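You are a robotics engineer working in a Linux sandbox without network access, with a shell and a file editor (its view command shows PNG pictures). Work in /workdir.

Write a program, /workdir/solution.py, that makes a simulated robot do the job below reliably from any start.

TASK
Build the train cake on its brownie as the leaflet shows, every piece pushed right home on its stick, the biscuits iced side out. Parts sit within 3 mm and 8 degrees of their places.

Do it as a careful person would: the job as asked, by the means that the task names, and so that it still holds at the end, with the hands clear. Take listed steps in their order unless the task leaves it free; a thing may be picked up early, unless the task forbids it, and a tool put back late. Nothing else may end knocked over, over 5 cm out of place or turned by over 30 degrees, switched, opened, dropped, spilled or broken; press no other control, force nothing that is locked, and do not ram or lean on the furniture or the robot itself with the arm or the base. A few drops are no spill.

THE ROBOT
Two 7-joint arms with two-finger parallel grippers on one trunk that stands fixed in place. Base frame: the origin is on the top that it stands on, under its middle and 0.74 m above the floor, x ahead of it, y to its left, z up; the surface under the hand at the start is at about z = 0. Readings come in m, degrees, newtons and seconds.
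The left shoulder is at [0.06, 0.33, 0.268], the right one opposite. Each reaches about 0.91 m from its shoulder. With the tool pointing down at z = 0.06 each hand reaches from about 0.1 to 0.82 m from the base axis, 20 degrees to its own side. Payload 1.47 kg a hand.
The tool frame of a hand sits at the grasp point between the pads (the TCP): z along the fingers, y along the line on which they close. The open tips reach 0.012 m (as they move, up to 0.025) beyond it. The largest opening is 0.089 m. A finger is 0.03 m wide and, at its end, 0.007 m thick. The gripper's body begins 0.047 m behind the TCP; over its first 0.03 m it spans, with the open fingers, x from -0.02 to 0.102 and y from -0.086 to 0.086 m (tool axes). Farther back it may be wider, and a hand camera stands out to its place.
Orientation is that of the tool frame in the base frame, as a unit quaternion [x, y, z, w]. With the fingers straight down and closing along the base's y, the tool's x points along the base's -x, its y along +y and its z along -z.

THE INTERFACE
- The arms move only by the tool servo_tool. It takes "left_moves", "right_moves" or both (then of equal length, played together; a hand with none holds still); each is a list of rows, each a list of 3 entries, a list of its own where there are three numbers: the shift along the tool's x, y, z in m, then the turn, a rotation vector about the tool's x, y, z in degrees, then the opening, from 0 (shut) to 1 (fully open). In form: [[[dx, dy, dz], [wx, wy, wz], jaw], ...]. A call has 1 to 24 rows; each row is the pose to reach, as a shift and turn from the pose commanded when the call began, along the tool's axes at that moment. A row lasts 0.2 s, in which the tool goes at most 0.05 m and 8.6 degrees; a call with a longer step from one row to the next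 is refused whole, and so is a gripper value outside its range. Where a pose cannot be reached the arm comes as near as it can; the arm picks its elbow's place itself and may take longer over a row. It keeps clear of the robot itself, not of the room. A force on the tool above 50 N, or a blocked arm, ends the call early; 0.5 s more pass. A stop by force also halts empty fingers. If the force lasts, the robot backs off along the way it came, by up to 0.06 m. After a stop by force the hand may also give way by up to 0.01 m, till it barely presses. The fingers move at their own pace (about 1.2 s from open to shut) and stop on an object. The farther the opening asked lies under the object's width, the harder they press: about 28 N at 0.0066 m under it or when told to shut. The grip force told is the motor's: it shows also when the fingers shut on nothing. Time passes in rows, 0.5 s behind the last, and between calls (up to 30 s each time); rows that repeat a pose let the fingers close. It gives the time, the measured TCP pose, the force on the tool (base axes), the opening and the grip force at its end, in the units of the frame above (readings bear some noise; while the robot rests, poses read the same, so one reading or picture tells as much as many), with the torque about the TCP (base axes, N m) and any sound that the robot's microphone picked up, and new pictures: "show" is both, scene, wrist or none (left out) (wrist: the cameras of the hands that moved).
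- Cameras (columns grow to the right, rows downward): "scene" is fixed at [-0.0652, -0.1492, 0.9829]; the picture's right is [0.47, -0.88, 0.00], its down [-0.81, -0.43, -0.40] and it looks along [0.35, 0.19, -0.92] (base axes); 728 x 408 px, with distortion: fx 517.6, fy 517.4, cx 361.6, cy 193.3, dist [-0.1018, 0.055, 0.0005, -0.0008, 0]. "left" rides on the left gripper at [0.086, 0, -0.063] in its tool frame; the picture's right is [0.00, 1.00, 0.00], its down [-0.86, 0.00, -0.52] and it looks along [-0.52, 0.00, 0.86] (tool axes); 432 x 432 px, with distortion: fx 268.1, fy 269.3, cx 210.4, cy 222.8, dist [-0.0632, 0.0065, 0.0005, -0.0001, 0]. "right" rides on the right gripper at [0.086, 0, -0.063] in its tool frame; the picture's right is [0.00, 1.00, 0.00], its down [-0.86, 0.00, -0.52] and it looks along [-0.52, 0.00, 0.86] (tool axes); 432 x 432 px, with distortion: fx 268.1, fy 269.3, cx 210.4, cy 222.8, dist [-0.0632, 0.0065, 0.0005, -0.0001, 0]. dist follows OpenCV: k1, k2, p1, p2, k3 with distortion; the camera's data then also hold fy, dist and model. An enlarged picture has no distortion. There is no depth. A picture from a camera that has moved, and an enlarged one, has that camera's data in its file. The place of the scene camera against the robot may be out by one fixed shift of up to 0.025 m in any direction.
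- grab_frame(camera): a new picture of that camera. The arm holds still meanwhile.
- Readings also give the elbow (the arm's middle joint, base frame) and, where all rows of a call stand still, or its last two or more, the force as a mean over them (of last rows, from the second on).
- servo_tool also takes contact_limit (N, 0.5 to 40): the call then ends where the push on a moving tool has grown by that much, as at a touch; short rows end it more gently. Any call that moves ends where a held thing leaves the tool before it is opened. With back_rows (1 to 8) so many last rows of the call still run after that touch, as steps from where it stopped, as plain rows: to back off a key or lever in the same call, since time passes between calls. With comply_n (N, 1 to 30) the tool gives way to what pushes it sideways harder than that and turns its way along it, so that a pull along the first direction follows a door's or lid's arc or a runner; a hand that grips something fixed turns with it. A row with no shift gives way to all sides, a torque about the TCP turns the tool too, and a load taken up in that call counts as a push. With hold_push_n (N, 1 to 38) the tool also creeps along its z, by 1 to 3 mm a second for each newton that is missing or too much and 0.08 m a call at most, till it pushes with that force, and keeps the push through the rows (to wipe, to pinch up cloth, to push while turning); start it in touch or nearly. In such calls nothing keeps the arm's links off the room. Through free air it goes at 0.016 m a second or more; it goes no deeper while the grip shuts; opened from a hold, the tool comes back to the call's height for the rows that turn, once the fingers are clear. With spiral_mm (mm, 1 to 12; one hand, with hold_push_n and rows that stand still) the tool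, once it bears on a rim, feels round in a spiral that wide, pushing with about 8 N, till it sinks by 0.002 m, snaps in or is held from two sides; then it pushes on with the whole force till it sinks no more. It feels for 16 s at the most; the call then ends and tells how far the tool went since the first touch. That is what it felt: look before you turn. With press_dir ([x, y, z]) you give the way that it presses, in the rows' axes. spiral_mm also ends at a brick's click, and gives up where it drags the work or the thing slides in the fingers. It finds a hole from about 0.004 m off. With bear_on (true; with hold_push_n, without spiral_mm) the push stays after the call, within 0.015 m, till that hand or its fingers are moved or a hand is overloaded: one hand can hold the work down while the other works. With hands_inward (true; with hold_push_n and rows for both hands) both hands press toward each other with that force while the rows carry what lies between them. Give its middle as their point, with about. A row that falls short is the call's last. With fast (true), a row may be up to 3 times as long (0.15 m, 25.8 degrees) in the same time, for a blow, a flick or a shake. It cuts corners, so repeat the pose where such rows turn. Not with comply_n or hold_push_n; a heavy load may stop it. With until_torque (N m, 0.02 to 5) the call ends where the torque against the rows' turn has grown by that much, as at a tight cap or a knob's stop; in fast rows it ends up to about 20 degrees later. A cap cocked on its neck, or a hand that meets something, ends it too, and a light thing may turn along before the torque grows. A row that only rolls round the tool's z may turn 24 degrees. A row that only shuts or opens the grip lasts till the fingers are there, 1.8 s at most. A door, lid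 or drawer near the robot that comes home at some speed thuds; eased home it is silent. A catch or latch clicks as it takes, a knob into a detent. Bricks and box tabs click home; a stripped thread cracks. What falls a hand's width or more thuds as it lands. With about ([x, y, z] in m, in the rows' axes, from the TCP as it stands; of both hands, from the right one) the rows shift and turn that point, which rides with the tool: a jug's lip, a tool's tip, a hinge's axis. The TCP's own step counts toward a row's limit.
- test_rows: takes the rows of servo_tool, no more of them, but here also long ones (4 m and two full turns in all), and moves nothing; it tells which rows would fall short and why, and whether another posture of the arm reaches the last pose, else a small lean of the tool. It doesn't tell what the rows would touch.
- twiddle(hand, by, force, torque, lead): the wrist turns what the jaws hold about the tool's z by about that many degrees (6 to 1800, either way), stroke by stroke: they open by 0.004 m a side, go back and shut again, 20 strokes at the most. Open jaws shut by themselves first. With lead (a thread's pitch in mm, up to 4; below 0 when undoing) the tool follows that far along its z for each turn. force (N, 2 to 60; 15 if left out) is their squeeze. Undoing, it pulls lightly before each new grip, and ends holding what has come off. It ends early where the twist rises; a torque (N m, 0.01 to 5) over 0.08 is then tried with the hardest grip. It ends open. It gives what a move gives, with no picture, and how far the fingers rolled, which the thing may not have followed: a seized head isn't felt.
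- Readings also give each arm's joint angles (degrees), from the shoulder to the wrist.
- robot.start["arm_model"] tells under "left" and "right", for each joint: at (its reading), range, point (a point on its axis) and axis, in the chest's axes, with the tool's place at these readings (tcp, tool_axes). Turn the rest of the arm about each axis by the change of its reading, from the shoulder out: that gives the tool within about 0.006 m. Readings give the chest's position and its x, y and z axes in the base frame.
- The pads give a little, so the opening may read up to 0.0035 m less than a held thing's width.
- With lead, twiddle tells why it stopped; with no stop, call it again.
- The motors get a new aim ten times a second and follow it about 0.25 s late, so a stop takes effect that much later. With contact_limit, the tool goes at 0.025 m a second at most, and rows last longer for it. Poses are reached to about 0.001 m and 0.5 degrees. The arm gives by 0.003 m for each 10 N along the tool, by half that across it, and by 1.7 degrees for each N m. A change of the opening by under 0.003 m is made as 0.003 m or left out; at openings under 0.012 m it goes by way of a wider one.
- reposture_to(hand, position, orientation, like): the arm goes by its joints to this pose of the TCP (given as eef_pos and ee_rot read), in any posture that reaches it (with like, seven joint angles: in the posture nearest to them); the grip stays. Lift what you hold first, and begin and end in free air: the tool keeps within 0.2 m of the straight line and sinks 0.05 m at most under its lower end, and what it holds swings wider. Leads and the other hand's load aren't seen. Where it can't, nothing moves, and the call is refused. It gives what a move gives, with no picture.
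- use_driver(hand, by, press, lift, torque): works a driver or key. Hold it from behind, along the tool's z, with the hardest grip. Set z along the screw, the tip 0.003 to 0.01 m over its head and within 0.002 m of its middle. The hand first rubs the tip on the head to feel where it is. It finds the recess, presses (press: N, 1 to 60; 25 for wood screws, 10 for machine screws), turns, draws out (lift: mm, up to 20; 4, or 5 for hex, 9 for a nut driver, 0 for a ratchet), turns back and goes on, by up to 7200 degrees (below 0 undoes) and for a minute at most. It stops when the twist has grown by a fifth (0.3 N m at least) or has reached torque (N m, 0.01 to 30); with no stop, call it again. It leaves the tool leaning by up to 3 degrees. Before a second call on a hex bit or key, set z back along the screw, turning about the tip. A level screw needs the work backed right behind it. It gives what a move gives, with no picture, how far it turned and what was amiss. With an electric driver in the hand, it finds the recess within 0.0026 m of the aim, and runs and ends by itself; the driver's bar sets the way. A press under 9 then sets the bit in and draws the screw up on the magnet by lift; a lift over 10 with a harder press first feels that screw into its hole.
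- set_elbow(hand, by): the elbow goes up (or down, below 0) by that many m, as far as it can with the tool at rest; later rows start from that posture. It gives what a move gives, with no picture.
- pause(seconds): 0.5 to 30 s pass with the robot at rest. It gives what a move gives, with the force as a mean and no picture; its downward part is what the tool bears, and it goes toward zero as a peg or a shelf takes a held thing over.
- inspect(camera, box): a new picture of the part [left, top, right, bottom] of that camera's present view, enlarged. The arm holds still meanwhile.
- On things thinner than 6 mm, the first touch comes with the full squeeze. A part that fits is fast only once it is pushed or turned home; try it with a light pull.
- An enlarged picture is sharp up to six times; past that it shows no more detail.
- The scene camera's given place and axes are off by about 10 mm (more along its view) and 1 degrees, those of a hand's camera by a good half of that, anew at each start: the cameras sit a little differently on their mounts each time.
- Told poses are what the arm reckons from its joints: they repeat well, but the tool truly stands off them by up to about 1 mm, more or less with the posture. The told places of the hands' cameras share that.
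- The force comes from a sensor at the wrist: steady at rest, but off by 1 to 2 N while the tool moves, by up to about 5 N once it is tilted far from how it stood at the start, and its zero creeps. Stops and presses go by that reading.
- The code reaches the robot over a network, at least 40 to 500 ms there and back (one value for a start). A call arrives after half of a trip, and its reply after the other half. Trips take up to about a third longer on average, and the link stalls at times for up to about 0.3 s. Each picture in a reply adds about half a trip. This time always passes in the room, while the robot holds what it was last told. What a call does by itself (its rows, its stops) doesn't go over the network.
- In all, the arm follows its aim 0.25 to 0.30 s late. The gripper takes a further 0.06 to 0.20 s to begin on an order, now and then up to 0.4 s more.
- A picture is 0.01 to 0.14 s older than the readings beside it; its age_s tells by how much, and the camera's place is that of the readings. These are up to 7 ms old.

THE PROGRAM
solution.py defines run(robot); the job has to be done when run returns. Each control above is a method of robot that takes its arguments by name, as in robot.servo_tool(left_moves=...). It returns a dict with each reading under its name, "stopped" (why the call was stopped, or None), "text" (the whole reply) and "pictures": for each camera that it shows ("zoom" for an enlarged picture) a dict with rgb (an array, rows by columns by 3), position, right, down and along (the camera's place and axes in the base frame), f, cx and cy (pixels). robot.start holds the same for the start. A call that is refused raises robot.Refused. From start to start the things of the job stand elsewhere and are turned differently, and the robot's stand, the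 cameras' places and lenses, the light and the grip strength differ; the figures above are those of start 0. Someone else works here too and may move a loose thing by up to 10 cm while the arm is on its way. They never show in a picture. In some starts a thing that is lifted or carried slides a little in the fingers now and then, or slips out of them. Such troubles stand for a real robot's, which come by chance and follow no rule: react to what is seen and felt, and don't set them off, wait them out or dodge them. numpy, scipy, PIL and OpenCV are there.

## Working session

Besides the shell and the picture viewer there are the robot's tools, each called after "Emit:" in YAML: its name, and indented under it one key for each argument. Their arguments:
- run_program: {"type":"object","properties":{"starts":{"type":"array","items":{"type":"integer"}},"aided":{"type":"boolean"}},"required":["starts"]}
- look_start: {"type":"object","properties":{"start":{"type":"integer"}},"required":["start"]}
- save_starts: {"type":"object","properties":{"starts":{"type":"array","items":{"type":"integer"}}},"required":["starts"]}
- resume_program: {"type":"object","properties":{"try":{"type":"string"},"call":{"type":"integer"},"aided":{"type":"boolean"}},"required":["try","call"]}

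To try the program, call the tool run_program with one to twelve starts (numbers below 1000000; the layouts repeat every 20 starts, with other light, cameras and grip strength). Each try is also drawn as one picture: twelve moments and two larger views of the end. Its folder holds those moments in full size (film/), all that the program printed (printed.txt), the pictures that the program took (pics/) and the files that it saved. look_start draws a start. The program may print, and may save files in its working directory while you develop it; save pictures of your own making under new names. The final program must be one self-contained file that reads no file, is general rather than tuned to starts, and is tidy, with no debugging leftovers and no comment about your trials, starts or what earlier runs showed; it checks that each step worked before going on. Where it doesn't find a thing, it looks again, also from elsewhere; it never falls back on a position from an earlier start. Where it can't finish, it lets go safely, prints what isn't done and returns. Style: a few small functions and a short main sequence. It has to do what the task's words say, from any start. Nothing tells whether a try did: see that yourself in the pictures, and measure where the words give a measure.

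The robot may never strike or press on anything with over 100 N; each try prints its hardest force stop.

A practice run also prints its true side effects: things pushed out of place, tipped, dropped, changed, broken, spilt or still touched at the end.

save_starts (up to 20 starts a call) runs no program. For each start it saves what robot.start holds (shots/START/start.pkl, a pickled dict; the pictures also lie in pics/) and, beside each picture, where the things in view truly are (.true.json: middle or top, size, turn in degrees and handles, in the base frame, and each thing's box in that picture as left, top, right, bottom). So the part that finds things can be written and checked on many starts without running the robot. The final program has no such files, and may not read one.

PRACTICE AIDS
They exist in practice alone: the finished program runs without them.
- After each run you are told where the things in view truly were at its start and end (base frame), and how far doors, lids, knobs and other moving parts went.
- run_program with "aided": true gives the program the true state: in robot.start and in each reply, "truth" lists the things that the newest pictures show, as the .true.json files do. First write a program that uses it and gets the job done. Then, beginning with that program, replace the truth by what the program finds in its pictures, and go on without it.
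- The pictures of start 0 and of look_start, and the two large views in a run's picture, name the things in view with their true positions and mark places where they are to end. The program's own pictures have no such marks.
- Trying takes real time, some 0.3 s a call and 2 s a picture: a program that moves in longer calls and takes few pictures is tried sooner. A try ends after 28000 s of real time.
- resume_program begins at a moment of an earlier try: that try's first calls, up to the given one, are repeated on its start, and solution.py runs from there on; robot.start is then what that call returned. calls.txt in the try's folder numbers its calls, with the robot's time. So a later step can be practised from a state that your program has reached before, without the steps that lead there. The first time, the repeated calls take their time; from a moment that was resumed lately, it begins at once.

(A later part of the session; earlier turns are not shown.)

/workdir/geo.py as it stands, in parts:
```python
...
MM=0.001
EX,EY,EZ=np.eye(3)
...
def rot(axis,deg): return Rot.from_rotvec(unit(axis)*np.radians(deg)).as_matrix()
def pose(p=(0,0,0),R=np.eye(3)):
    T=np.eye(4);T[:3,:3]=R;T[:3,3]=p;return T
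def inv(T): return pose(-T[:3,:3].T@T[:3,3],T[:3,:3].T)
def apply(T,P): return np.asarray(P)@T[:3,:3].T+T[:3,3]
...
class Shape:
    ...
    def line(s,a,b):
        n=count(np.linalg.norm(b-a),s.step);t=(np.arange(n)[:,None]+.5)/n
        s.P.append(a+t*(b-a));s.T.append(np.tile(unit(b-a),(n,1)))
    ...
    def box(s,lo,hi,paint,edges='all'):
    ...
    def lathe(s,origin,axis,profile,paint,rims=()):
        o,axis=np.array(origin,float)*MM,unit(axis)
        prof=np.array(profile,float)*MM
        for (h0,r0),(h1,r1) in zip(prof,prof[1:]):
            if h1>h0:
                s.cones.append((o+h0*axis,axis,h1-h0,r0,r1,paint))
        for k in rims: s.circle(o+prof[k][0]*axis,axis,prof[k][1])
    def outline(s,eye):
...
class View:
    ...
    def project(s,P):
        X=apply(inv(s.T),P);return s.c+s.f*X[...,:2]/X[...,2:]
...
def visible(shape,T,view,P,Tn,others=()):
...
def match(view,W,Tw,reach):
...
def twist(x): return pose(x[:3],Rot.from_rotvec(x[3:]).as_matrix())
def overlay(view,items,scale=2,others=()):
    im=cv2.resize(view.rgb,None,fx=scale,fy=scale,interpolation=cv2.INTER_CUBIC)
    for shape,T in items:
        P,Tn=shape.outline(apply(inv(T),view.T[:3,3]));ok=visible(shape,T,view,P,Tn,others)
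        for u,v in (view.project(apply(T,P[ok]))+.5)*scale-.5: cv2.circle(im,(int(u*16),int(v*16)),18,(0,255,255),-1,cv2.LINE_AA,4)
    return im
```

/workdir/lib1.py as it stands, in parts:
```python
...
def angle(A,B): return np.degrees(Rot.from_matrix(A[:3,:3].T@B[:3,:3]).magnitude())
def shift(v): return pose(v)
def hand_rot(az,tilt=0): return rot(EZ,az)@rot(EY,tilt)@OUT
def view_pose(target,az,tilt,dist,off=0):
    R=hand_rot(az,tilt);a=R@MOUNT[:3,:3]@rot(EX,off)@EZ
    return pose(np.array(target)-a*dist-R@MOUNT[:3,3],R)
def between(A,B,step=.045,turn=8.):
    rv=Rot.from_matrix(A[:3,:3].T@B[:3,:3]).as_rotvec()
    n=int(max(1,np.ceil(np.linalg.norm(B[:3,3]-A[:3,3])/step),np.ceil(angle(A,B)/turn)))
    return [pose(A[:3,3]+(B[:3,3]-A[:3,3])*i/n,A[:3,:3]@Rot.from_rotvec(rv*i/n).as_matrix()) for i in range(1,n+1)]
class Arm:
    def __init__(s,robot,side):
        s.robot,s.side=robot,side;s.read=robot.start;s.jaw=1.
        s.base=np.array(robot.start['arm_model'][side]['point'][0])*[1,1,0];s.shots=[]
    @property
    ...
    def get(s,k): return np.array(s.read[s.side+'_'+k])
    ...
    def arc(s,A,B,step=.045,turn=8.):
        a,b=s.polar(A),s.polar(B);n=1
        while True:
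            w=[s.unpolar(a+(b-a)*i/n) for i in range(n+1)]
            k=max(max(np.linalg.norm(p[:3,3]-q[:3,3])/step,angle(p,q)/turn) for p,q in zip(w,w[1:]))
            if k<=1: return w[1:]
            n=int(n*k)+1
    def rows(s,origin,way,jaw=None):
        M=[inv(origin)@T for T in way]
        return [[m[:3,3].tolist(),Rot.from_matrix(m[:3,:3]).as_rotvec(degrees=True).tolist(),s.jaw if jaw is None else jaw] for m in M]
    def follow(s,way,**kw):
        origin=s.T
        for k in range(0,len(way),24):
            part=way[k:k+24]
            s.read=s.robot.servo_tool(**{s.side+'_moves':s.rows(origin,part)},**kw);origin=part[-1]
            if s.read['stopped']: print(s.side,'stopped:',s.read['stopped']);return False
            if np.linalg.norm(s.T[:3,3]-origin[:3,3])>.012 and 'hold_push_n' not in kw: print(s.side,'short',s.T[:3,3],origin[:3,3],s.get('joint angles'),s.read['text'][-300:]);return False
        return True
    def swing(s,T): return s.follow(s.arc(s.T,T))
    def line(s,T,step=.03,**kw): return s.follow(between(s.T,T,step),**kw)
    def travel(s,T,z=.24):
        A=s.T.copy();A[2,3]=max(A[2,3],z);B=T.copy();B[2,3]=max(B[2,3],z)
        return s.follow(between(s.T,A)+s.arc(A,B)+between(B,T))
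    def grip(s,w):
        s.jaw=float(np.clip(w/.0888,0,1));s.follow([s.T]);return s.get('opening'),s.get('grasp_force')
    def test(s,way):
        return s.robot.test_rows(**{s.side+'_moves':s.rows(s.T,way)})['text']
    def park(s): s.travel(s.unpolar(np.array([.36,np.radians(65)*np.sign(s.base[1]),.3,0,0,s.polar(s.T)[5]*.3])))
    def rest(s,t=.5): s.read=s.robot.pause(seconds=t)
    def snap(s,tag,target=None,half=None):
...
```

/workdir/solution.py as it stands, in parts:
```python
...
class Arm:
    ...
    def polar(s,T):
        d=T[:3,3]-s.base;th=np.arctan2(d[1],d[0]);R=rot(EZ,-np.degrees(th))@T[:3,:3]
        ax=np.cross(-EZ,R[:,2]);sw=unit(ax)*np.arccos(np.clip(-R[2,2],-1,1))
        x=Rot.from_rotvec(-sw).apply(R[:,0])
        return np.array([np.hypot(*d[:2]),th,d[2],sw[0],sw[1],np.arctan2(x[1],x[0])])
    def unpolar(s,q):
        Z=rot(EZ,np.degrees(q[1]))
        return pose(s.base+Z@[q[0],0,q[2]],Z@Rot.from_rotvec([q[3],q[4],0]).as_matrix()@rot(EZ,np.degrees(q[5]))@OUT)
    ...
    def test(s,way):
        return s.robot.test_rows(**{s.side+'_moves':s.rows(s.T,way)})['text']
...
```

View /workdir/start0/pics/000_scene.png

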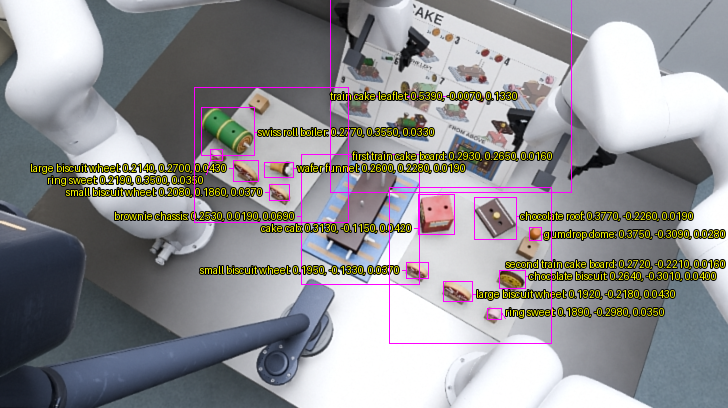

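```bash
cd /workdir && cat shots/0/pics/000_scene.true.json 2>/dev/null | head -c 5000; ls shots/0 shots/0/pics; python3 -c "
import pickle
s=pickle.load(open('shots/0/start.pkl','rb'))
print(s.keys()); 
import json
print(s['arm_model'])
print(s['text'][:1500])
"; ls v
```

```text
{"time_s": 0.0, "things": [{"name": "brownie chassis", "centre": [0.253, 0.019, 0.069], "size": [0.15, 0.24, 0.137], "yaw": -89.0, "tilt": 0, "foot_top_z": [0.0, 0.137], "box": [301, 154, 419, 284]}, {"name": "small biscuit wheel", "centre": [0.208, 0.186, 0.037], "size": [0.042, 0.042, 0.01], "yaw": -94.0, "tilt": 90, "foot_top_z": [0.016, 0.059], "box": [269, 184, 289, 200]}, {"name": "large biscuit wheel", "centre": [0.214, 0.27, 0.043], "size": [0.054, 0.054, 0.01], "yaw": -94.0, "tilt": 90, "foot_top_z": [0.016, 0.07], "box": [233, 160, 258, 181]}, {"name": "ring sweet", "centre": [0.219, 0.35, 0.035], "size": [0.021, 0.021, 0.013], "yaw": -94.0, "tilt": 90, "foot_top_z": [0.024, 0.045], "box": [210, 149, 222, 160]}, {"name": "small biscuit wheel", "centre": [0.195, -0.133, 0.037], "size": [0.042, 0.042, 0.01], "yaw": -92.0, "tilt": 90, "foot_top_z": [0.016, 0.059], "box": [406, 262, 428, 278]}, {"name": "large biscuit wheel", "centre": [0.192, -0.218, 0.043], "size": [0.054, 0.054, 0.01], "yaw": -92.0, "tilt": 90, "foot_top_z": [0.016, 0.07], "box": [443, 281, 472, 301]}, {"name": "ring sweet", "centre": [0.189, -0.298, 0.035], "size": [0.021, 0.021, 0.013], "yaw": -92.0, "tilt": 90, "foot_top_z": [0.024, 0.045], "box": [487, 308, 501, 319]}, {"name": "swiss roll boiler", "centre": [0.277, 0.355, 0.033], "size": [0.054, 0.12, 0.05], "yaw": -10.0, "tilt": 0, "foot_top_z": [0.008, 0.059], "box": [201, 107, 254, 155]}, {"name": "chocolate biscuit", "centre": [0.264, -0.301, 0.04], "size": [0.048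, 0.048, 0.009], "yaw": -92.0, "tilt": 90, "foot_top_z": [0.016, 0.064], "box": [499, 270, 525, 288]}, {"name": "cake cab", "centre": [0.313, -0.115, 0.042], "size": [0.056, 0.052, 0.068], "yaw": 125.0, "tilt": 0, "foot_top_z": [0.008, 0.076], "box": [418, 194, 454, 234]}, {"name": "chocolate roof", "centre": [0.377, -0.226, 0.019], "size": [0.07, 0.056, 0.022], "yaw": 58.0, "tilt": 0, "foot_top_z": [0.008, 0.03], "box": [474, 197, 516, 239]}, {"name": "wafer funnel", "centre": [0.26, 0.228, 0.019], "size": [0.032, 0.032, 0.06], "yaw": 11.0, "tilt": 78, "foot_top_z": [-0.005, 0.043], "box": [264, 162, 293, 177]}, {"name": "gumdrop dome", "centre": [0.375, -0.309, 0.028], "size": [0.023, 0.023, 0.04], "yaw": 13.0, "tilt": 0, "foot_top_z": [0.008, 0.048], "box": [529, 227, 541, 240]}, {"name": "train cake leaflet", "centre": [0.539, -0.007, 0.133], "size": [0.42, 0.193, 0.265], "yaw": -90.0, "tilt": 0, "foot_top_z": [0.0, 0.265], "box": [330, -1, 571, 192]}, {"name": "second train cake board", "centre": [0.272, -0.221, 0.016], "size": [0.25, 0.23, 0.032], "yaw": -92.0, "tilt": 0, "foot_top_z": [0.0, 0.032], "box": [389, 187, 551, 343]}, {"name": "first train cake board", "centre": [0.293, 0.265, 0.016], "size": [0.25, 0.23, 0.032], "yaw": -94.0, "tilt": 0, "foot_top_z": [0.0, 0.032], "box": [194, 87, 348, 222]}]}shots/0:
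pics
start.pkl

shots/0/pics:
000_left.json
000_left.png
000_left.true.json
000_right.json
000_right.png
000_right.true.json
000_scene.json
000_scene.png
000_scene.true.json
dict_keys(['stopped', 'text', 'time', 'left_eef_pos', 'left_ee_rot', 'left_contact_force', 'left_wrist_torque', 'left_opening', 'left_grasp_force', 'left_joint angles', 'left_elbow', 'right_eef_pos', 'right_ee_rot', 'right_contact_force', 'right_wrist_torque', 'right_opening', 'right_grasp_force', 'right_joint angles', 'right_elbow', 'chest position', 'chest axes', 'pictures', 'arm_model'])
{'left': {'at': [27.01, -3.11, 4.12, 113.98, 0.23, 69.13, -149.0], 'range': [[-175.0, 175.0], [-116.0, 118.0], [-175.0, 175.0], [-3.0, 181.0], [-175.0, 175.0], [-95.0, 178.0], [-175.0, 175.0]], 'point': [[0.06, 0.33, 0.0], [0.06, 0.33, 0.0], [0.0458, 0.3372, 0.2926], [0.0907, 0.3101, 0.2954], [0.3884, 0.1306, 0.2458], [0.3884, 0.1306, 0.2458], [0.4535, 0.0914, 0.1488]], 'axis': [[0.0, 0.0, -1.0], [0.4541, 0.891, 0.0], [0.0484, -0.0246, -0.9985], [0.5168, 0.8561, 0.0039], [-0.8006, 0.4817, 0.3563], [0.5156, 0.8568, 0.0001], [-0.0001, -0.0001, 1.0]], 'slides': [False, False, False, False, False, False, False], 'tcp': [0.4535, 0.0915, -0.001], 'tool_axes': [[-1.0, 0.0007, -0.0001], [0.0007, 1.0, 0.0001], [0.0001, 0.0001, -1.0]]}, 'right': {'at': [75.0, -40.87, -46.42, 132.52, -28.72, 79.7, -137.91], 'range': [[-175.0, 175.0], [-116.0, 118.0], [-175.0, 175.0], [-3.0, 181.0], [-175.0, 175.0], [-95.0, 178.0], [-175.0, 175.0]], 'point': [[0.06, -0.33, 0.0], [0.06, -0.33, 0.0], [0.0104, -0.5152, 0.2216], [0.0542, -0.4986, 0.2453], [0.3381, -0.2921, 0.2509], [0.3381, -0.2921, 0.2509], [0.3944, -0.241, 0.1539]], 'axis': [[0.0, 0.0, 1.0], [-0.9659, 0.2588, 0.0], [-0.1694, -0.632, 0.7562], [-0.5241, 0.7076, 0.474], [0.7296, 0.6601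, -0.1786], [-0.6707, 0.7417, 0.0014], [-0.0007, 0.0012, -1.0]], 'slides': [False, False, False, False, False, False, False], 'tcp': [0.3943, -0.2408, 0.0041], 'tool_axes': [[-1.0, -0.0005, 0.0007], [-0.0005, 1.0, 0.0012], [-0.0007, 0.0012, -1.0]]}}
time: 0.0
left_eef_pos: [0.4536, 0.0915, 0.2669]
left_ee_rot: [0.001, 1.0, 0.0, 0.0]
left_contact_force: [0.0, 0.0, 0.0]
left_wrist_torque: [0.0, 0.0, 0.0]
left_opening: 0.0888
left_grasp_force: 0.0
left_joint angles: [27.0, -3.1, 4.1, 114.0, 0.2, 69.1, -149.0]
left_elbow: [0.091, 0.3098, 0.5632]
right_eef_pos: [0.3945, -0.2409, 0.272]
right_ee_rot: [0.0, 1.0, 0.001, 0.0]
right_contact_force: [0.0, 0.0, 0.0]
right_wrist_torque: [0.0, 0.0, 0.0]
right_opening: 0.0888
right_grasp_force: 0.1
right_joint angles: [75.0, -40.9, -46.4, 132.5, -28.7, 79.7, -137.9]
right_elbow: [0.0542, -0.4989, 0.5131]
chest position: [0.0001, -0.0, 0.2679]
chest axes: [[1.0, -0.0002, 0.0], [0.0002, 1.0, 0.0], [0.0, 0.0, 1.0]]
a.png
b.png
c.png
d.png
scenes0.png
scenes12.png
scenes18.png
scenes6.png
```

```bash
cd /workdir && cat > parts0.py <<'EOF'
def stick(s,o,a,L):
    s.lathe(o,a,[(0,3),(L-4.2,3),(L,1.2)],'white',(2,))
def hole(s,o,a,r,paint='dark'): s.lathe(o,a,[(0,r),(.05,r)],paint,(1,))
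def chassis():
    s=Shape(3)
    s.box([-119.2,-74.5,0],[119.2,74.5,12],'blue','top')
    for k in range(8):
        x=(k-3.5)*30;s.box([x-5,-66,11.8],[x+5,66,12.4],'tan')
    s.box([-92.7,-32.9,25],[84.6,32.9,55.6],'brown')
    for sg in(1,-1):
        for x,z in((47,36.4),(-57,42.4)):
            s.lathe([x,sg*32.9,z],sg*EY,[(0,6.8),(4.8,6.8)],'white',(0,1))
            stick(s,[x,sg*37.7,z],sg*EY,16.3)
        stick(s,[84.6,sg*21,38.1],EX,19.4)
        stick(s,[-60,sg*16,55.6],EZ,81.4)
    for x in(52,-2): stick(s,[x,0,55.6],EZ,22.4)
    return s
def disc(R,h,body,ice,ri):
    s=Shape(2);c=1.2
    s.lathe([0,0,0],EZ,[(-h,R-c),(-h+c,R),(h-c,R),(h,R-c)],body,(0,1,2,3))
    if ice:
        s.lathe([0,0,h],EZ,[(0,ri),(.7,ri)],ice,(1,));hole(s,[0,0,h+.7],EZ,4.55,body)
    else: hole(s,[0,0,h],EZ,4.2)
    hole(s,[0,0,-h],-EZ,4.2)
    return s
def cab():
    s=Shape(2.5);a,b,h=25.55,27.75,67.6;s.box([-a,-b,0],[a,b,h],'red')
    for sg in(1,-1):
        hole(s,[0,sg*16,h],EZ,3.7)
        for e,paint,g in((0,'yellow',1),(1.9,'glass',1.05)):
            s.box([sg*a,-18.8+e,39.5+e],[sg*(a+g),18.8-e,62.6-e],paint)
            s.box([-16.9+e,sg*b,36+e],[16.9-e,sg*(b+g),59-e],paint)
    return s
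def roof():
    s=Shape(2);s.box([-27.6,-34.7,0],[27.6,34.7,9.2],'brown')
    s.lathe([0,0,9.2],EZ,[(0,6.4),(10.8,6.4),(12.8,4.9)],'yellow',(0,2))
    for sg in(1,-1):
        hole(s,[0,sg*16,9.2],EZ,4);s.box([sg*21-1,-31,9.2],[sg*21+1,31,10.2],'white')
    return s
def gum():
    s=Shape(1.5);s.lathe([0,0,0],EZ,[(0,11.35),(10.3,10.95),(16.2,8.5),(19,6)],'orange',(0,3));stick(s,[0,0,0],-EZ,20);return s
def funnel():
    s=Shape(1.5);s.lathe([0,0,0],EZ,[(0,9),(18,9),(34,16)],'tan',(0,))
    s.lathe([0,0,0],EZ,[(34,16.1),(40.2,16.1)],'brown',(0,1))
    s.cones.append((EZ*40.2*MM,EZ,7*MM,12*MM,10*MM,'white'));stick(s,[0,0,0],-EZ,20);return s
def boiler():
    s=Shape(2.5);s.lathe([0,0,0],EX,[(-52,27),(52,27)],'green',(0,1))
    for x in(-46,0,46): s.lathe([x,0,0],EX,[(-2.1,27.6),(2.1,27.6)],'yellow',(0,1))
    for sg in(1,-1):
        s.lathe([sg*52,0,0],sg*EX,[(0,22.4),(.3,22.4)],'tan',(1,));s.lathe([sg*27,0,26.7],EZ,[(0,3.35),(.35,3.35)],'dark',(1,))
    stick(s,[52,0,2],EX,16);return s
SH=dict(chassis=chassis(),large=disc(27.9,5,'tan','red',24.4),small=disc(21.9,5,'tan','red',18.4),choc=disc(24.85,4.5,'brown','yellow',21.9),ring=disc(11,6.5,'pink',None,0),cab=cab(),roof=roof(),gum=gum(),funnel=funnel(),boiler=boiler())
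def fit(shape,T,views,sigma=(10,10,10,10,10,10),reaches=(4,3,2,1.5,1,.7),others=(),eye=None,axes=np.eye(3)):
    """sigma mm/deg in 'axes'"""
    T0=T.copy();A=np.kron(np.eye(2),axes);Pi=A@np.diag(1/(np.array(sigma)*np.repeat([MM,np.pi/180],3))**2)@A.T
    for reach in reaches:
        H=np.zeros((12,12));b=np.zeros(12);good=tot=0
        H[:6,:6]=Pi;b[:6]=Pi@np.r_[T[:3,3]-T0[:3,3],Rot.from_matrix(T[:3,:3]@T0[:3,:3].T).as_rotvec()]
        H[6:,6:]=np.eye(6)*(1e16 if eye is None else 1e3)
        for v in views:
            if eye is not None: v.T=v.told@eye
            P,Tn=shape.outline(apply(inv(T),v.T[:3,3]));ok=visible(shape,T,v,P,Tn,others)
            if ok.sum()<5: continue
            W=apply(T,P[ok]);tgt,n,w,px=match(v,W,Tn[ok]@T[:3,:3].T,reach*MM)
            r=((v.project(W)-tgt)*n).sum(1)/px;X=apply(inv(v.T),W)
            gc=np.c_[n,-(n*X[:,:2]).sum(1)/X[:,2]]*(v.f/X[:,2]/px)[:,None];g=gc@v.T[:3,:3].T
            J=np.c_[g,np.cross(W-T[:3,3],g),-gc,-np.cross(X,gc)]
            good+=((w>.1)&(abs(r)<.6*MM)).sum();tot+=len(r)
            w=w/(1+(r/(reach*.4*MM))**2)**2/(max(.5,reach*.5)*MM)**2
            H+=J.T@(J*w[:,None]);b+=J.T@(w*r)
        x=-np.linalg.solve(H,b)
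        T=pose(T[:3,3]+x[:3],Rot.from_rotvec(x[3:6]).as_matrix()@T[:3,:3])
        if eye is not None: eye=eye@twist(x[6:])
    return (T,good/max(tot,1)) if eye is None else (T,eye)
def mk(p,r): return pose(np.array(p)*MM,Rot.from_rotvec(r,degrees=True).as_matrix())
EYE=dict(left=mk([5.16,-.66,15.5],[-.74,0,.56]),right=mk([-1.59,-5.03,-.88],[-.43,.29,.11]))
np.set_printoptions(precision=2,suppress=True,linewidth=200)
def show(name,T): print(name,T[:3,3]*1e3,Rot.from_matrix(T[:3,:3]).as_euler('xyz',degrees=True))
NP=[0]
def look(arm,target=None,half=None):
    v=View(arm.snap('x',target,half));v.told=v.T=v.told@EYE[arm.side];return v
def dump(v,items,name):
    cv2.imwrite(name+'.png',overlay(v,items)[...,::-1])
def state(arm,tag=''):
    print(tag,'t%.1f'%arm.read['time'],'p',arm.T[:3,3]*1e3,'F',arm.get('contact_force'),'M',arm.get('wrist_torque'),'w',arm.get('opening')*1e3,'g',arm.get('grasp_force'),arm.read['stopped'] or '')
up=lambda az:rot(EZ,az)@rot(EY,90)
EOF
cat > x1.py <<'EOF'
def run(robot):
    L,R=Arm(robot,'left'),Arm(robot,'right')
    R.park()
    C=pose([.253,.019,0],rot(EZ,181));W=pose([.192,-.218,.043],up(178))
    V=[]
    for az in(90,0):
        L.travel(view_pose(C[:3,3]+[0,0,.04],az,0,.3));L.rest();V.append(look(L))
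    C,q=fit(SH['chassis'],C,V,(10,10,3,1,1,10));show('C',C);print(q)
    V=[]
    for az in(-130,-178):
        L.travel(view_pose(W[:3,3],az,0,.2));L.rest();V.append(look(L,W[:3,3],.05))
    W,q=fit(SH['large'],W,V,(10,10,3,5,5,5));show('W',W);print(q);dump(V[-1],[(SH['large'],W)],'w')
    n=W[:3,2];az=np.degrees(np.arctan2(n[1],n[0]))
    G=pose(W[:3,3]+n*.007+[0,0,.012],hand_rot(az,-15))
    L.jaw=.07/.0888
    L.travel(G@shift([0,0,-.06]),.15);L.line(G,.02);state(L,'at')
    for w in(.058,.055,.052,.049,.046): L.grip(w);state(L,'grip%.3f'%w)
    held=inv(L.T)@W
    L.line(shift([0,0,.03])@L.T,.01);state(L,'lift');L.line(shift([0,0,.1])@L.T);L.rest()
    v=look(L,(L.T@held)[:3,3],.045)
    H,q=fit(SH['large'],L.T@held,[v],(3,3,3,5,5,5));show('held0',held);held=inv(L.T)@H;show('held',held);print(q);dump(v,[(SH['large'],H)],'h')
    # seat
    def seat(C,out):
        S=C@pose(np.array([-57,-42.7-out,42.4])*MM,up(-90));return S@inv(held)
    L.travel(shift([0,0,.08])@seat(C,20),.2);L.rest()
    v=look(L);C2,q=fit(SH['chassis'],C,[v],(2,2,2,.3,.3,2),others=[(SH['large'],L.T@held)]);show('C2',C2);print(q);dump(v,[(SH['chassis'],C2)],'c');C=C2
    L.line(seat(C,20),.02);L.rest();state(L,'pre');look(L)
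    for out in list(range(16,-7,-2)):
        L.follow([seat(C,out)]*3);state(L,'out%d'%out)
    v=look(L)
    L.grip(.066);L.line(L.T@shift([0,0,-.08]));v=look(L)
    C2,q=fit(SH['chassis'],C,[v],(5,5,2,.3,.3,5));show('C2',C2);print(q)
EOF
cat geo.py lib1.py parts0.py x1.py > solution.py
```

```text
(no output)
```

Emit:
run_program:
  starts: [0]

```text
start 0: the program ran to its end; ended at 82 s after 48 calls; force stops 0; side effects: none; picture: runs/008_start0/film.png
truly, at the start (base frame, m): brownie chassis middle [0.253, 0.019, 0.069], turned -89.0 degrees; small biscuit wheel middle [0.208, 0.186, 0.037], turned -94.0 degrees; large biscuit wheel middle [0.214, 0.27, 0.043], turned -94.0 degrees; ring sweet middle [0.219, 0.35, 0.035], turned -94.0 degrees; small biscuit wheel middle [0.195, -0.133, 0.037], turned -92.0 degrees; large biscuit wheel middle [0.192, -0.218, 0.043], turned -92.0 degrees; ring sweet middle [0.189, -0.298, 0.035], turned -92.0 degrees; swiss roll boiler middle [0.277, 0.355, 0.033], turned -10.0 degrees; chocolate biscuit middle [0.264, -0.301, 0.04], turned -92.0 degrees; cake cab middle [0.313, -0.115, 0.042], turned 125.0 degrees; chocolate roof middle [0.377, -0.226, 0.019], turned 58.0 degrees; wafer funnel middle [0.26, 0.228, 0.019], turned 11.0 degrees; gumdrop dome middle [0.375, -0.309, 0.028], turned 13.0 degrees; train cake leaflet middle [0.539, -0.007, 0.133], turned -90.0 degrees; second train cake board middle [0.272, -0.221, 0.016], turned -92.0 degrees; first train cake board middle [0.293, 0.265, 0.016], turned -94.0 degrees
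truly, at the end (base frame, m): brownie chassis middle [0.253, 0.019, 0.069], turned -89.0 degrees; small biscuit wheel middle [0.208, 0.186, 0.037], turned -94.0 degrees; large biscuit wheel middle [0.214, 0.27, 0.043], turned -94.0 degrees; ring sweet middle [0.219, 0.35, 0.035], turned -94.0 degrees; small biscuit wheel middle [0.195, -0.133, 0.037], turned -92.0 degrees; large biscuit wheel middle [0.192, -0.218, 0.043], turned -92.0 degrees; ring sweet middle [0.189, -0.298, 0.035], turned -92.0 degrees; swiss roll boiler middle [0.277, 0.355, 0.033], turned -10.0 degrees; chocolate biscuit middle [0.264, -0.301, 0.04], turned -92.0 degrees; cake cab middle [0.313, -0.115, 0.042], turned 125.0 degrees; chocolate roof middle [0.377, -0.226, 0.019], turned 58.0 degrees; wafer funnel middle [0.26, 0.228, 0.019], turned 11.0 degrees; gumdrop dome middle [0.375, -0.309, 0.028], turned 13.0 degrees; train cake leaflet middle [0.539, -0.007, 0.133], turned -90.0 degrees; first train cake board middle [0.293, 0.265, 0.016], turned -94.0 degrees; second train cake board middle [0.272, -0.221, 0.016], turned -92.0 degrees
0.0], [0.0, 1.0, 0.0], [0.0, 0.0, 1.0]]
left short [ 0.18 -0.23  0.24] [ 0.18 -0.22  0.06] [ 38.4  27.6  50.4  88.7 -21.8  74.  -38.7]  0.0888
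right_grasp_force: 0.0
right_joint angles: [-1.7, -38.6, -47.5, 125.9, -27.6, 83.5, -23.2]
right_elbow: [-0.096, -0.3638, 0.519]
left joints allow a turn about the tool's z of: [0.0, -30.0]
chest position: [0.0001, -0.0, 0.2679]
chest axes: [[1.0, 0.0, 0.0], [0.0, 1.0, 0.0], [0.0, 0.0, 1.0]]
at t36.6 p [ 181.3 -230.1  240.3] F [ 0.2  0.1 -0.2] M [-0.02  0.02 -0.01] w 69.9 g 0.1 
grip0.058 t38.3 p [ 181.3 -230.1  240.3] F [ 0.4  0.1 -0.2] M [-0.02  0.05 -0.01] w 58.0 g 0.0 
grip0.055 t39.9 p [ 181.3 -230.1  240.3] F [ 0.3  0.1 -0.1] M [-0.02  0.04 -0.01] w 54.9 g 0.0 
grip0.052 t41.6 p [ 181.3 -230.1  240.3] F [ 0.3  0.2 -0.3] M [-0.04  0.05 -0.01] w 52.0 g 0.1 
grip0.049 t43.3 p [ 181.3 -230.1  240.3] F [ 0.3  0.  -0.3] M [ 0.    0.05 -0.01] w 48.800000000000004 g 0.1 
grip0.046 t44.9 p [ 181.3 -230.1  240.3] F [ 0.4  0.  -0.3] M [ 0.    0.06 -0.01] w 46.0 g 0.1 
lift t46.4 p [ 181.1 -229.7  269.9] F [ 0.7  0.3 -0.2] M [-0.05  0.1  -0.01] w 46.0 g 0.1 
held0 [-15.16   0.18 196.25] [   0.14  -89.86 -128.32]
held [-15.16   0.18 196.25] [   0.14  -89.86 -128.32]
0.0
C2 [252.06  18.57   0.82] [  -0.29   -0.02 -179.16]
0.6607642124883504
pre t58.6 p [296.6  89.  239.6] F [0.3 0.  0.3] M [ 0.    0.04 -0.01] w 46.0 g 0.1 
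out16 t60.9 p [295.9  85.7 239.6] F [0.4 0.  0. ] M [-0.01  0.06 -0.01] w 46.0 g 0.0 
out14 t62.4 p [296.4  83.3 239.6] F [ 0.6  0.3 -0.3] M [-0.04  0.08 -0.01] w 46.0 g 0.0 
out12 t63.9 p [296.2  82.1 240.6] F [ 0.7  0.3 -0.2] M [-0.05  0.11 -0.01] w 46.0 g 0.0 
out10 t65.4 p [296.5  79.5 239.1] F [ 0.4  0.3 -0.3] M [-0.04  0.06 -0.01] w 46.0 g 0.2 
out8 t66.9 p [295.7  77.6 240.2] F [ 0.5  0.3 -0.4] M [-0.04  0.08 -0.01] w 46.0 g 0.1 
out6 t68.4 p [297.   75.3 240. ] F [0.4 0.1 0. ] M [-0.01  0.06 -0.01] w 46.0 g 0.1 
out4 t69.9 p [295.8  73.6 239.4] F [ 0.5  0.2 -0.3] M [-0.04  0.08 -0.01] w 46.0 g 0.1 
out2 t71.4 p [296.   71.  239.5] F [0.5 0.2 0. ] M [-0.03  0.08 -0.01] w 46.0 g 0.1 
out0 t72.9 p [297.1  69.6 239.7] F [0.5 0.1 0. ] M [-0.02  0.08 -0.01] w 46.0 g 0.0 
out-2 t74.4 p [295.8  67.5 240.4] F [ 0.5 -0.2 -0.3] M [ 0.02  0.08 -0.01] w 46.0 g 0.1 
out-4 t75.8 p [296.6  65.8 239.5] F [ 0.  -0.2 -0.3] M [ 0.03  0.   -0.01] w 46.0 g 0.2 
out-6 t77.4 p [296.5  63.2 239.4] F [ 0.4  0.  -0.2] M [-0.01  0.05 -0.01] w 46.0 g 0.2 
C2 [252.12  18.29   0.67] [   0.03   -0.01 -179.19]
0.6896845694799659
```

```bash
cd /workdir && head -c 2500 runs/008_start0/printed.txt; echo; head -30 runs/008_start0/calls.txt
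```

```text
C [251.74  18.82   0.88] [  -0.14   -0.15 -179.2 ]
0.8147818343722173
left short [ 0.18 -0.23  0.24] [ 0.18 -0.23  0.15] [ 38.5  27.6  50.2  88.8 -21.8  73.9 -38.1]  0.0888
right_grasp_force: 0.0
right_joint angles: [-1.7, -38.6, -47.5, 125.9, -27.6, 83.5, -23.2]
right_elbow: [-0.096, -0.3638, 0.519]
left joints allow a turn about the tool's z of: [0.0, -20.0]
chest position: [0.0001, -0.0, 0.2679]
chest axes: [[1.0, 0.0, 0.0], [0.0, 1.0, 0.0], [0.0, 0.0, 1.0]]
left short [ 0.18 -0.23  0.24] [ 0.18 -0.22  0.15] [ 38.4  27.6  50.3  88.8 -21.9  73.9 -38.7]  0.0888
right_grasp_force: 0.1
right_joint angles: [-1.7, -38.6, -47.5, 125.9, -27.6, 83.5, -23.2]
right_elbow: [-0.096, -0.3638, 0.519]
left joints allow a turn about the tool's z of: [0.0, -20.0]
chest position: [0.0001, -0.0, 0.2679]
chest axes: [[1.0, 0.0, 0.0], [0.0, 1.0, 0.0], [0.0, 0.0, 1.0]]
W [ 190.97 -218.43   44.05] [-179.86   89.86   -1.99]
0.8710865561694291
left short [ 0.18 -0.23  0.24] [ 0.2  -0.22  0.11] [ 38.4  27.6  50.4  88.7 -21.8  74.  -38.7]  0.0888
right_grasp_force: 0.1
right_joint angles: [-1.7, -38.6, -47.5, 125.9, -27.6, 83.5, -23.2]
right_elbow: [-0.096, -0.3638, 0.519]
left joints allow a turn about the tool's z of: [0.0, -30.0]
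chest position: [0.0001, -0.0, 0.2679]
chest axes: [[1.0, 0.0, 0.0], [0.0, 1.0, 0.0], [0.0, 0.0, 1.0]]
left short [ 0.18 -0.23  0.24] [ 0.18 -0.22  0.06] [ 38.4  27.6  50.4  88.7 -21.8  74.  -38.7]  0.0888
right_grasp_force: 0.0
right_joint angles: [-1.7, -38.6, -47.5, 125.9, -27.6, 83.5, -23.2]
right_elbow: [-0.096, -0.3638, 0.519]
left joints allow a turn about the tool's z of: [0.0, -30.0]
chest position: [0.0001, -0.0, 0.2679]
chest axes: [[1.0, 0.0, 0.0], [0.0, 1.0, 0.0], [0.0, 0.0, 1.0]]
at t36.6 p [ 181.3 -230.1  240.3] F [ 0.2  0.1 -0.2] M [-0.02  0.02 -0.01] w 69.9 g 0.1 
grip0.058 t38.3 p [ 181.3 -230.1  240.3] F [ 0.4  0.1 -0.2] M [-0.02  0.05 -0.01] w 58.0 g 0.0 
grip0.055 t39.9 p [ 181.3 -230.1  240.3] F [ 0.3  0.1 -0.1] M [-0.02  0.04 -0.01] w 54.9 g 0.0 
grip0.052 t41.6 p [ 181.3 -230.1  240.3] F [ 0.3  0.2 -0.3] M [-0.04  0.05 -0.01] w 52.0 g 0.1 
grip0.049 t43.3 p [ 181.3 -230.1  240.3] F [ 0.3  0.  -0.3] M [ 0.    0.05 -0.01] w 48.800000000000004 g 0.1 
grip0.046 t44.9 p [ 181.3 -230.1  240.3] F [ 0.4  0.  -0.3] M [ 0.    0.06 -0.01] w 46.0 g 0.1 
lift t46.4 p [ 181.1 -229.7  269.9] F [ 0.7  0.3 -0.2] M [-0.05  0.1  -0.01] w 46.0 g 0.1 
held0 [-15.16   0.18 196.25] [   0.14  -89.86 -128.32]
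held [-15.16   0.18 196.25] [   0.14  -89.86
1 5.7 s servo_tool
2 7.2 s servo_tool
3 12.9 s servo_tool
4 16.2 s servo_tool
5 17.6 s pause
6 17.9 s grab_frame
7 21.8 s servo_tool
8 23.1 s pause
9 23.5 s grab_frame
10 28.7 s servo_tool
11 30.0 s pause
12 30.3 s inspect
13 31.8 s servo_tool
14 33.2 s pause
15 33.5 s inspect
16 35.5 s servo_tool
17 36.6 s servo_tool
18 38.3 s servo_tool
19 39.9 s servo_tool
20 41.6 s servo_tool
21 43.3 s servo_tool
22 44.9 s servo_tool
23 46.4 s servo_tool
24 48.1 s servo_tool
25 49.4 s pause
26 49.7 s inspect
27 53.5 s servo_tool
28 54.8 s pause
29 55.2 s grab_frame
30 57.2 s servo_tool
```

```bash
cd /workdir && python3 - <<'EOF'
s=open('lib1.py').read()
s=s.replace("s.shots=[]","s.shots=[];s.aim=s.T")
s=s.replace("""        origin=s.T
        for k""","""        origin=s.aim
        for k""")
s=s.replace("origin=part[-1]\n","origin=s.aim=part[-1]\n")
s=s.replace("print(s.side,'stopped:',s.read['stopped']);return False","print(s.side,'stopped:',s.read['stopped']);s.aim=s.T;return False")
s=s.replace(",s.read['text'][-300:]);return False",");s.aim=s.T;return False")
s=s.replace("s.follow([s.T])","s.follow([s.aim])").replace("s.arc(s.T,T)","s.arc(s.aim,T)").replace("between(s.T,T,step)","between(s.aim,T,step)").replace("A=s.T.copy()","A=s.aim.copy()").replace("between(s.T,A)","between(s.aim,A)").replace("s.rows(s.T,way)","s.rows(s.aim,way)")
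open('lib2.py','w').write(s)
EOF
cat > x1.py <<'EOF'
def run(robot):
    L,R=Arm(robot,'left'),Arm(robot,'right')
    R.park()
    C=pose([.253,.019,0],rot(EZ,181));W=pose([.195,-.133,.037],up(178))
    V=[]
    for az in(90,0):
        L.travel(view_pose(C[:3,3]+[0,0,.04],az,0,.3));L.rest();V.append(look(L))
    C,q=fit(SH['chassis'],C,V,(10,10,3,1,1,10));show('C',C);print(q)
    V=[]
    for az in(-90,-178):
        L.travel(view_pose(W[:3,3],az,15,.2));L.rest();V.append(look(L,W[:3,3],.05))
    W,q=fit(SH['small'],W,V,(10,10,3,5,5,5));show('W',W);print(q);dump(V[-1],[(SH['small'],W)],'w')
    n=W[:3,2];az=np.degrees(np.arctan2(n[1],n[0]))
    G=pose(W[:3,3]+n*.008+[0,0,.014],hand_rot(az,0))
    L.jaw=.06/.0888
    L.travel(G@shift([0,0,-.06]),.15);L.line(G,.02);state(L,'at');show('aim',L.aim)
    for w in(.046,.043,.040,.037,.034): L.grip(w);state(L,'grip%.3f'%w)
    held=inv(L.T)@W
    L.line(shift([0,0,.03])@L.aim,.01);state(L,'lift');L.line(shift([0,0,.1])@L.aim);L.rest();state(L,'lift')
    v=look(L,(L.T@held)[:3,3],.045)
    H,q=fit(SH['small'],L.T@held,[v],(3,3,3,5,5,5));show('held0',held);held=inv(L.T)@H;show('held',held);print(q);dump(v,[(SH['small'],H)],'h')
    def seat(C,out):
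        S=C@pose(np.array([47,-42.7-out,36.4])*MM,up(-90));return S@inv(held)
    L.travel(shift([0,0,.08])@seat(C,20),.2);L.rest()
    v=look(L);C2,q=fit(SH['chassis'],C,[v],(2,2,2,.3,.3,2),others=[(SH['small'],L.T@held)]);show('C2',C2);print(q);dump(v,[(SH['chassis'],C2)],'c');C=C2
    L.line(seat(C,20),.02);state(L,'pre');L.rest();state(L,'pre');look(L)
    for out in list(range(16,-7,-2)):
        L.follow([seat(C,out)]*3);state(L,'out%d'%out);print('   err',(L.T-L.aim)[:3,3]*1e3,angle(L.T,L.aim))
    v=look(L)
    L.grip(.056);L.line(L.aim@shift([0,0,-.08]));v=look(L)
    C2,q=fit(SH['chassis'],C,[v],(5,5,2,.3,.3,5));show('C2',C2);print(q)
EOF
cat geo.py lib2.py parts0.py x1.py > solution.py
```

```text
(no output)
```

Emit:
run_program:
  starts: [0]

```text
start 0: the program ran to its end; ended at 82 s after 48 calls; force stops 0; side effects: none; picture: runs/009_start0/film.png
truly, at the start (base frame, m): brownie chassis middle [0.253, 0.019, 0.069], turned -89.0 degrees; small biscuit wheel middle [0.208, 0.186, 0.037], turned -94.0 degrees; large biscuit wheel middle [0.214, 0.27, 0.043], turned -94.0 degrees; ring sweet middle [0.219, 0.35, 0.035], turned -94.0 degrees; small biscuit wheel middle [0.195, -0.133, 0.037], turned -92.0 degrees; large biscuit wheel middle [0.192, -0.218, 0.043], turned -92.0 degrees; ring sweet middle [0.189, -0.298, 0.035], turned -92.0 degrees; swiss roll boiler middle [0.277, 0.355, 0.033], turned -10.0 degrees; chocolate biscuit middle [0.264, -0.301, 0.04], turned -92.0 degrees; cake cab middle [0.313, -0.115, 0.042], turned 125.0 degrees; chocolate roof middle [0.377, -0.226, 0.019], turned 58.0 degrees; wafer funnel middle [0.26, 0.228, 0.019], turned 11.0 degrees; gumdrop dome middle [0.375, -0.309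, 0.028], turned 13.0 degrees; train cake leaflet middle [0.539, -0.007, 0.133], turned -90.0 degrees; second train cake board middle [0.272, -0.221, 0.016], turned -92.0 degrees; first train cake board middle [0.293, 0.265, 0.016], turned -94.0 degrees
truly, at the end (base frame, m): brownie chassis middle [0.253, 0.019, 0.069], turned -89.0 degrees; small biscuit wheel middle [0.208, 0.186, 0.037], turned -94.0 degrees; large biscuit wheel middle [0.214, 0.27, 0.043], turned -94.0 degrees; small biscuit wheel middle [0.195, -0.133, 0.037], turned -92.0 degrees; large biscuit wheel middle [0.192, -0.218, 0.043], turned -92.0 degrees; ring sweet middle [0.189, -0.298, 0.035], turned -92.0 degrees; swiss roll boiler middle [0.277, 0.355, 0.033], turned -10.0 degrees; chocolate biscuit middle [0.264, -0.301, 0.04], turned -92.0 degrees; cake cab middle [0.313, -0.115, 0.042], turned 125.0 degrees; chocolate roof middle [0.377, -0.226, 0.019], turned 58.0 degrees; wafer funnel middle [0.26, 0.228, 0.019], turned 11.0 degrees; gumdrop dome middle [0.375, -0.309, 0.028], turned 13.0 degrees; first train cake board middle [0.293, 0.265, 0.016], turned -94.0 degrees; train cake leaflet middle [0.539, -0.007, 0.133], turned -90.0 degrees; second train cake board middle [0.272, -0.221, 0.016], turned -92.0 degrees
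040 t41.9 p [ 179.2 -163.3  240. ] F [ 0.4 -0.4 -0.2] M [0.06 0.06 0.01] w 40.0 g 0.0 
grip0.037 t43.6 p [ 179.2 -163.3  240. ] F [ 0.3 -0.4 -0.1] M [0.06 0.05 0.01] w 36.8 g 0.1 
grip0.034 t45.2 p [ 179.2 -163.3  240. ] F [ 0.5 -0.4 -0.1] M [0.06 0.07 0.01] w 34.1 g 0.0 
lift t46.8 p [ 178.6 -163.1  270. ] F [ 0.2 -0.1 -0.3] M [0.04 0.03 0.  ] w 34.1 g 0.1 
lift t49.8 p [ 179.3 -163.2  369.9] F [ 0.5  0.1 -0.6] M [0.01 0.06 0.  ] w 34.1 g 0.1 
held0 [  7.6    0.74 204.86] [-116.63  -78.39   -1.82]
held [  7.46   0.6  204.78] [-117.73  -78.34   -1.29]
0.03225806451612903
C2 [252.4   18.46   0.04] [  -0.35    0.06 -179.11]
0.7632508833922261
pre t58.0 p [173.5  94.3 238.1] F [0.3 0.2 0.1] M [-0.03  0.04 -0.02] w 34.1 g 0.1 
pre t59.3 p [173.5  94.2 238.7] F [0.3 0.2 0. ] M [-0.03  0.04 -0.02] w 34.1 g 0.1 
out16 t61.4 p [173.5  90.1 239. ] F [ 0.2  0.3 -0.1] M [-0.05  0.03 -0.02] w 34.1 g 0.0 
   err [0.01 0.41 0.13] 0.24202466308199666
out14 t62.9 p [173.7  87.8 238.9] F [ 0.5  0.1 -0.5] M [-0.03  0.05 -0.02] w 34.1 g 0.1 
   err [0.18 0.11 0.04] 0.24202466308199666
out12 t64.4 p [173.5  85.7 238.8] F [ 0.1  0.5 -0.3] M [-0.07  0.01 -0.02] w 34.1 g 0.1 
   err [-0.05  0.01 -0.05] 0.24202466308199666
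out10 t65.8 p [174.6  83.9 238.7] F [ 0.3  0.7 -0.6] M [-0.1   0.02 -0.03] w 34.1 g 0.1 
   err [ 1.02  0.21 -0.13] 0.24202466308199666
out8 t67.3 p [174.   82.2 238.6] F [ 0.1  0.5 -0.4] M [-0.08  0.   -0.02] w 34.1 g 0.0 
   err [ 0.38  0.51 -0.22] 0.24202466308199666
out6 t68.8 p [174.   79.8 238.5] F [ 0.5  0.3 -0.2] M [-0.06  0.06 -0.03] w 34.1 g 0.1 
   err [ 0.35  0.11 -0.31] 0.24202466308199666
out4 t70.3 p [174.   77.7 238.6] F [ 0.4  0.3 -0.2] M [-0.05  0.05 -0.02] w 34.1 g 0.1 
   err [ 0.32  0.01 -0.2 ] 0.24202466308199666
out2 t71.7 p [174.   75.9 238.6] F [ 0.6  0.4 -0.3] M [-0.06  0.07 -0.03] w 34.1 g 0.0 
   err [ 0.29  0.21 -0.18] 0.24202466308199666
out0 t73.2 p [174.8  74.2 238.5] F [ 0.4  0.2 -0.4] M [-0.05  0.04 -0.02] w 34.1 g 0.0 
   err [ 1.06  0.51 -0.27] 0.24202466308199666
out-2 t74.7 p [175.   72.  238.4] F [ 0.2  0.4 -0.1] M [-0.07  0.02 -0.02] w 34.1 g 0.1 
   err [ 1.23  0.31 -0.36] 0.24202466308199666
out-4 t76.2 p [175.   69.9 239.3] F [0.1 0.3 0.1] M [-0.05  0.01 -0.02] w 34.1 g 0.1 
   err [1.2  0.21 0.55] 0.24202466308199666
out-6 t77.7 p [175.   67.7 238.9] F [ 0.4  0.4 -0.2] M [-0.06  0.04 -0.03] w 34.1 g 0.0 
   err [1.17 0.01 0.16] 0.24202466308199666
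C2 [252.35  18.68   0.09] [  -0.37    0.1  -179.08]
0.6867167919799498
```

```bash
cd /workdir && grep -a -E "short|^W|^C" runs/009_start0/printed.txt | cut -c1-200
cat > x2.py <<'EOF'
import time
def run(robot):
    L,R=Arm(robot,'left'),Arm(robot,'right')
    R.park();L.park()
    for arm in (L,R):
      for p in ([.195,-.133,.05],[.192,-.218,.055],[.189,-.298,.045]):
        for az in (178,-2,88,-92):
          out=[]
          for tilt in (-30,0,30):
            G=pose(p,hand_rot(az,tilt));A=arm.aim;B=shift([0,0,.2])@G
            a,b=arm.polar(A),arm.polar(B)
            way=[arm.unpolar(a+(b-a)*k/4) for k in(1,2,3,4)]+[G]
            t=time.time();txt=arm.test(way);dt=time.time()-t
            out.append('ok' if 'every row' in txt else 'NO')
            if tilt==0 and p[1]>-.25: print('     ',txt[:330].replace('\n',' | '))
          print(arm.side,p,az,'J7 %.0f'%np.degrees(b[5]),out,'%.2f'%dt)
EOF
cat geo.py lib2.py parts0.py x2.py > solution.py
```

```text
C [251.79  18.78   1.04] [  -0.16   -0.03 -179.19]
left short [ 0.18 -0.16  0.24] [ 0.15 -0.13  0.14] [ 32.2  23.   57.4  95.1 -25.1  83.6 -26.1]
W [ 194.51 -133.18   37.8 ] [ -0.22  89.97 177.65]
left short [ 0.18 -0.16  0.24] [ 0.19 -0.13  0.11] [ 32.3  23.1  57.3  95.1 -25.1  83.6 -26. ]
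left short [ 0.18 -0.16  0.24] [ 0.19 -0.13  0.05] [ 32.3  23.1  57.3  95.1 -25.1  83.6 -26. ]
C2 [252.4   18.46   0.04] [  -0.35    0.06 -179.11]
C2 [252.35  18.68   0.09] [  -0.37    0.1  -179.08]
```

Emit:
run_program:
  starts: [0]

```text
start 0: the program ran to its end; ended at 40 s after 76 calls; force stops 0; side effects: none; picture: runs/010_start0/film.png
truly, at the start (base frame, m): brownie chassis middle [0.253, 0.019, 0.069], turned -89.0 degrees; small biscuit wheel middle [0.208, 0.186, 0.037], turned -94.0 degrees; large biscuit wheel middle [0.214, 0.27, 0.043], turned -94.0 degrees; ring sweet middle [0.219, 0.35, 0.035], turned -94.0 degrees; small biscuit wheel middle [0.195, -0.133, 0.037], turned -92.0 degrees; large biscuit wheel middle [0.192, -0.218, 0.043], turned -92.0 degrees; ring sweet middle [0.189, -0.298, 0.035], turned -92.0 degrees; swiss roll boiler middle [0.277, 0.355, 0.033], turned -10.0 degrees; chocolate biscuit middle [0.264, -0.301, 0.04], turned -92.0 degrees; cake cab middle [0.313, -0.115, 0.042], turned 125.0 degrees; chocolate roof middle [0.377, -0.226, 0.019], turned 58.0 degrees; wafer funnel middle [0.26, 0.228, 0.019], turned 11.0 degrees; gumdrop dome middle [0.375, -0.309, 0.028], turned 13.0 degrees; train cake leaflet middle [0.539, -0.007, 0.133], turned -90.0 degrees; second train cake board middle [0.272, -0.221, 0.016], turned -92.0 degrees; first train cake board middle [0.293, 0.265, 0.016], turned -94.0 degrees
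truly, at the end (base frame, m): brownie chassis middle [0.253, 0.019, 0.069], turned -89.0 degrees; small biscuit wheel middle [0.208, 0.186, 0.037], turned -94.0 degrees; large biscuit wheel middle [0.214, 0.27, 0.043], turned -94.0 degrees; ring sweet middle [0.219, 0.35, 0.035], turned -94.0 degrees; small biscuit wheel middle [0.195, -0.133, 0.037], turned -92.0 degrees; large biscuit wheel middle [0.192, -0.218, 0.043], turned -92.0 degrees; ring sweet middle [0.189, -0.298, 0.035], turned -92.0 degrees; swiss roll boiler middle [0.277, 0.355, 0.033], turned -10.0 degrees; chocolate biscuit middle [0.264, -0.301, 0.04], turned -92.0 degrees; cake cab middle [0.313, -0.115, 0.042], turned 125.0 degrees; chocolate roof middle [0.377, -0.226, 0.019], turned 58.0 degrees; wafer funnel middle [0.26, 0.228, 0.019], turned 11.0 degrees; gumdrop dome middle [0.375, -0.309, 0.028], turned 13.0 degrees
', 'ok'] 0.28
      every row is in reach
left [0.195, -0.133, 0.05] 88 J7 162 ['ok', 'ok', 'ok'] 0.28
      every row is in reach
left [0.195, -0.133, 0.05] -92 J7 -18 ['ok', 'ok', 'ok'] 0.26
      left hand would fall short: row 4, 5 (row 4: the arm would meet the robot's body; short by 0.046 m and 42.0 degrees; another posture of the arm reaches the last pose)
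left [0.192, -0.218, 0.055] 178 J7 -106 ['NO', 'NO', 'NO'] 1.27
      every row is in reach
left [0.192, -0.218, 0.055] -2 J7 74 ['NO', 'ok', 'ok'] 0.31
      left hand would fall short: row 5 (row 5: the arm would meet the other arm; short by 0.16 m and 0.0 degrees; another posture of the arm reaches the last pose)
left [0.192, -0.218, 0.055] 88 J7 164 ['NO', 'NO', 'ok'] 0.30
      left hand would fall short: row 5 (row 5: the arm would meet the other arm; short by 0.161 m and 0.0 degrees; another posture of the arm reaches the last pose)
left [0.192, -0.218, 0.055] -92 J7 -16 ['ok', 'NO', 'NO'] 0.89
left [0.189, -0.298, 0.045] 178 J7 -104 ['NO', 'NO', 'NO'] 1.18
left [0.189, -0.298, 0.045] -2 J7 76 ['NO', 'ok', 'ok'] 0.27
left [0.189, -0.298, 0.045] 88 J7 166 ['NO', 'NO', 'NO'] 0.92
left [0.189, -0.298, 0.045] -92 J7 -14 ['NO', 'NO', 'NO'] 0.84
      right hand would fall short: row 5 (row 5: joint 2, 7 at its end (1 is at the shoulder); short by 0.061 m and 0.0 degrees; another posture of the arm reaches the last pose)
right [0.195, -0.133, 0.05] 178 J7 122 ['ok', 'NO', 'NO'] 1.22
      every row is in reach
right [0.195, -0.133, 0.05] -2 J7 -58 ['ok', 'ok', 'ok'] 0.27
      every row is in reach
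right [0.195, -0.133, 0.05] 88 J7 32 ['NO', 'ok', 'ok'] 0.25
      every row is in reach
right [0.195, -0.133, 0.05] -92 J7 -148 ['ok', 'ok', 'NO'] 0.63
      right hand would fall short: row 5 (row 5: the arm would meet the robot's body; short by 0.195 m and 0.0 degrees; another posture of the arm reaches the last pose)
right [0.192, -0.218, 0.055] 178 J7 138 ['NO', 'NO', 'NO'] 1.06
      every row is in reach
right [0.192, -0.218, 0.055] -2 J7 -42 ['NO', 'ok', 'ok'] 0.24
      every row is in reach
right [0.192, -0.218, 0.055] 88 J7 48 ['NO', 'ok', 'ok'] 0.25
      every row is in reach
right [0.192, -0.218, 0.055] -92 J7 -132 ['ok', 'ok', 'NO'] 0.56
right [0.189, -0.298, 0.045] 178 J7 164 ['ok', 'NO', 'NO'] 1.10
right [0.189, -0.298, 0.045] -2 J7 -16 ['NO', 'NO', 'ok'] 0.36
right [0.189, -0.298, 0.045] 88 J7 74 ['NO', 'NO', 'NO'] 0.54
right [0.189, -0.298, 0.045] -92 J7 -106 ['NO', 'NO', 'NO'] 0.50
```

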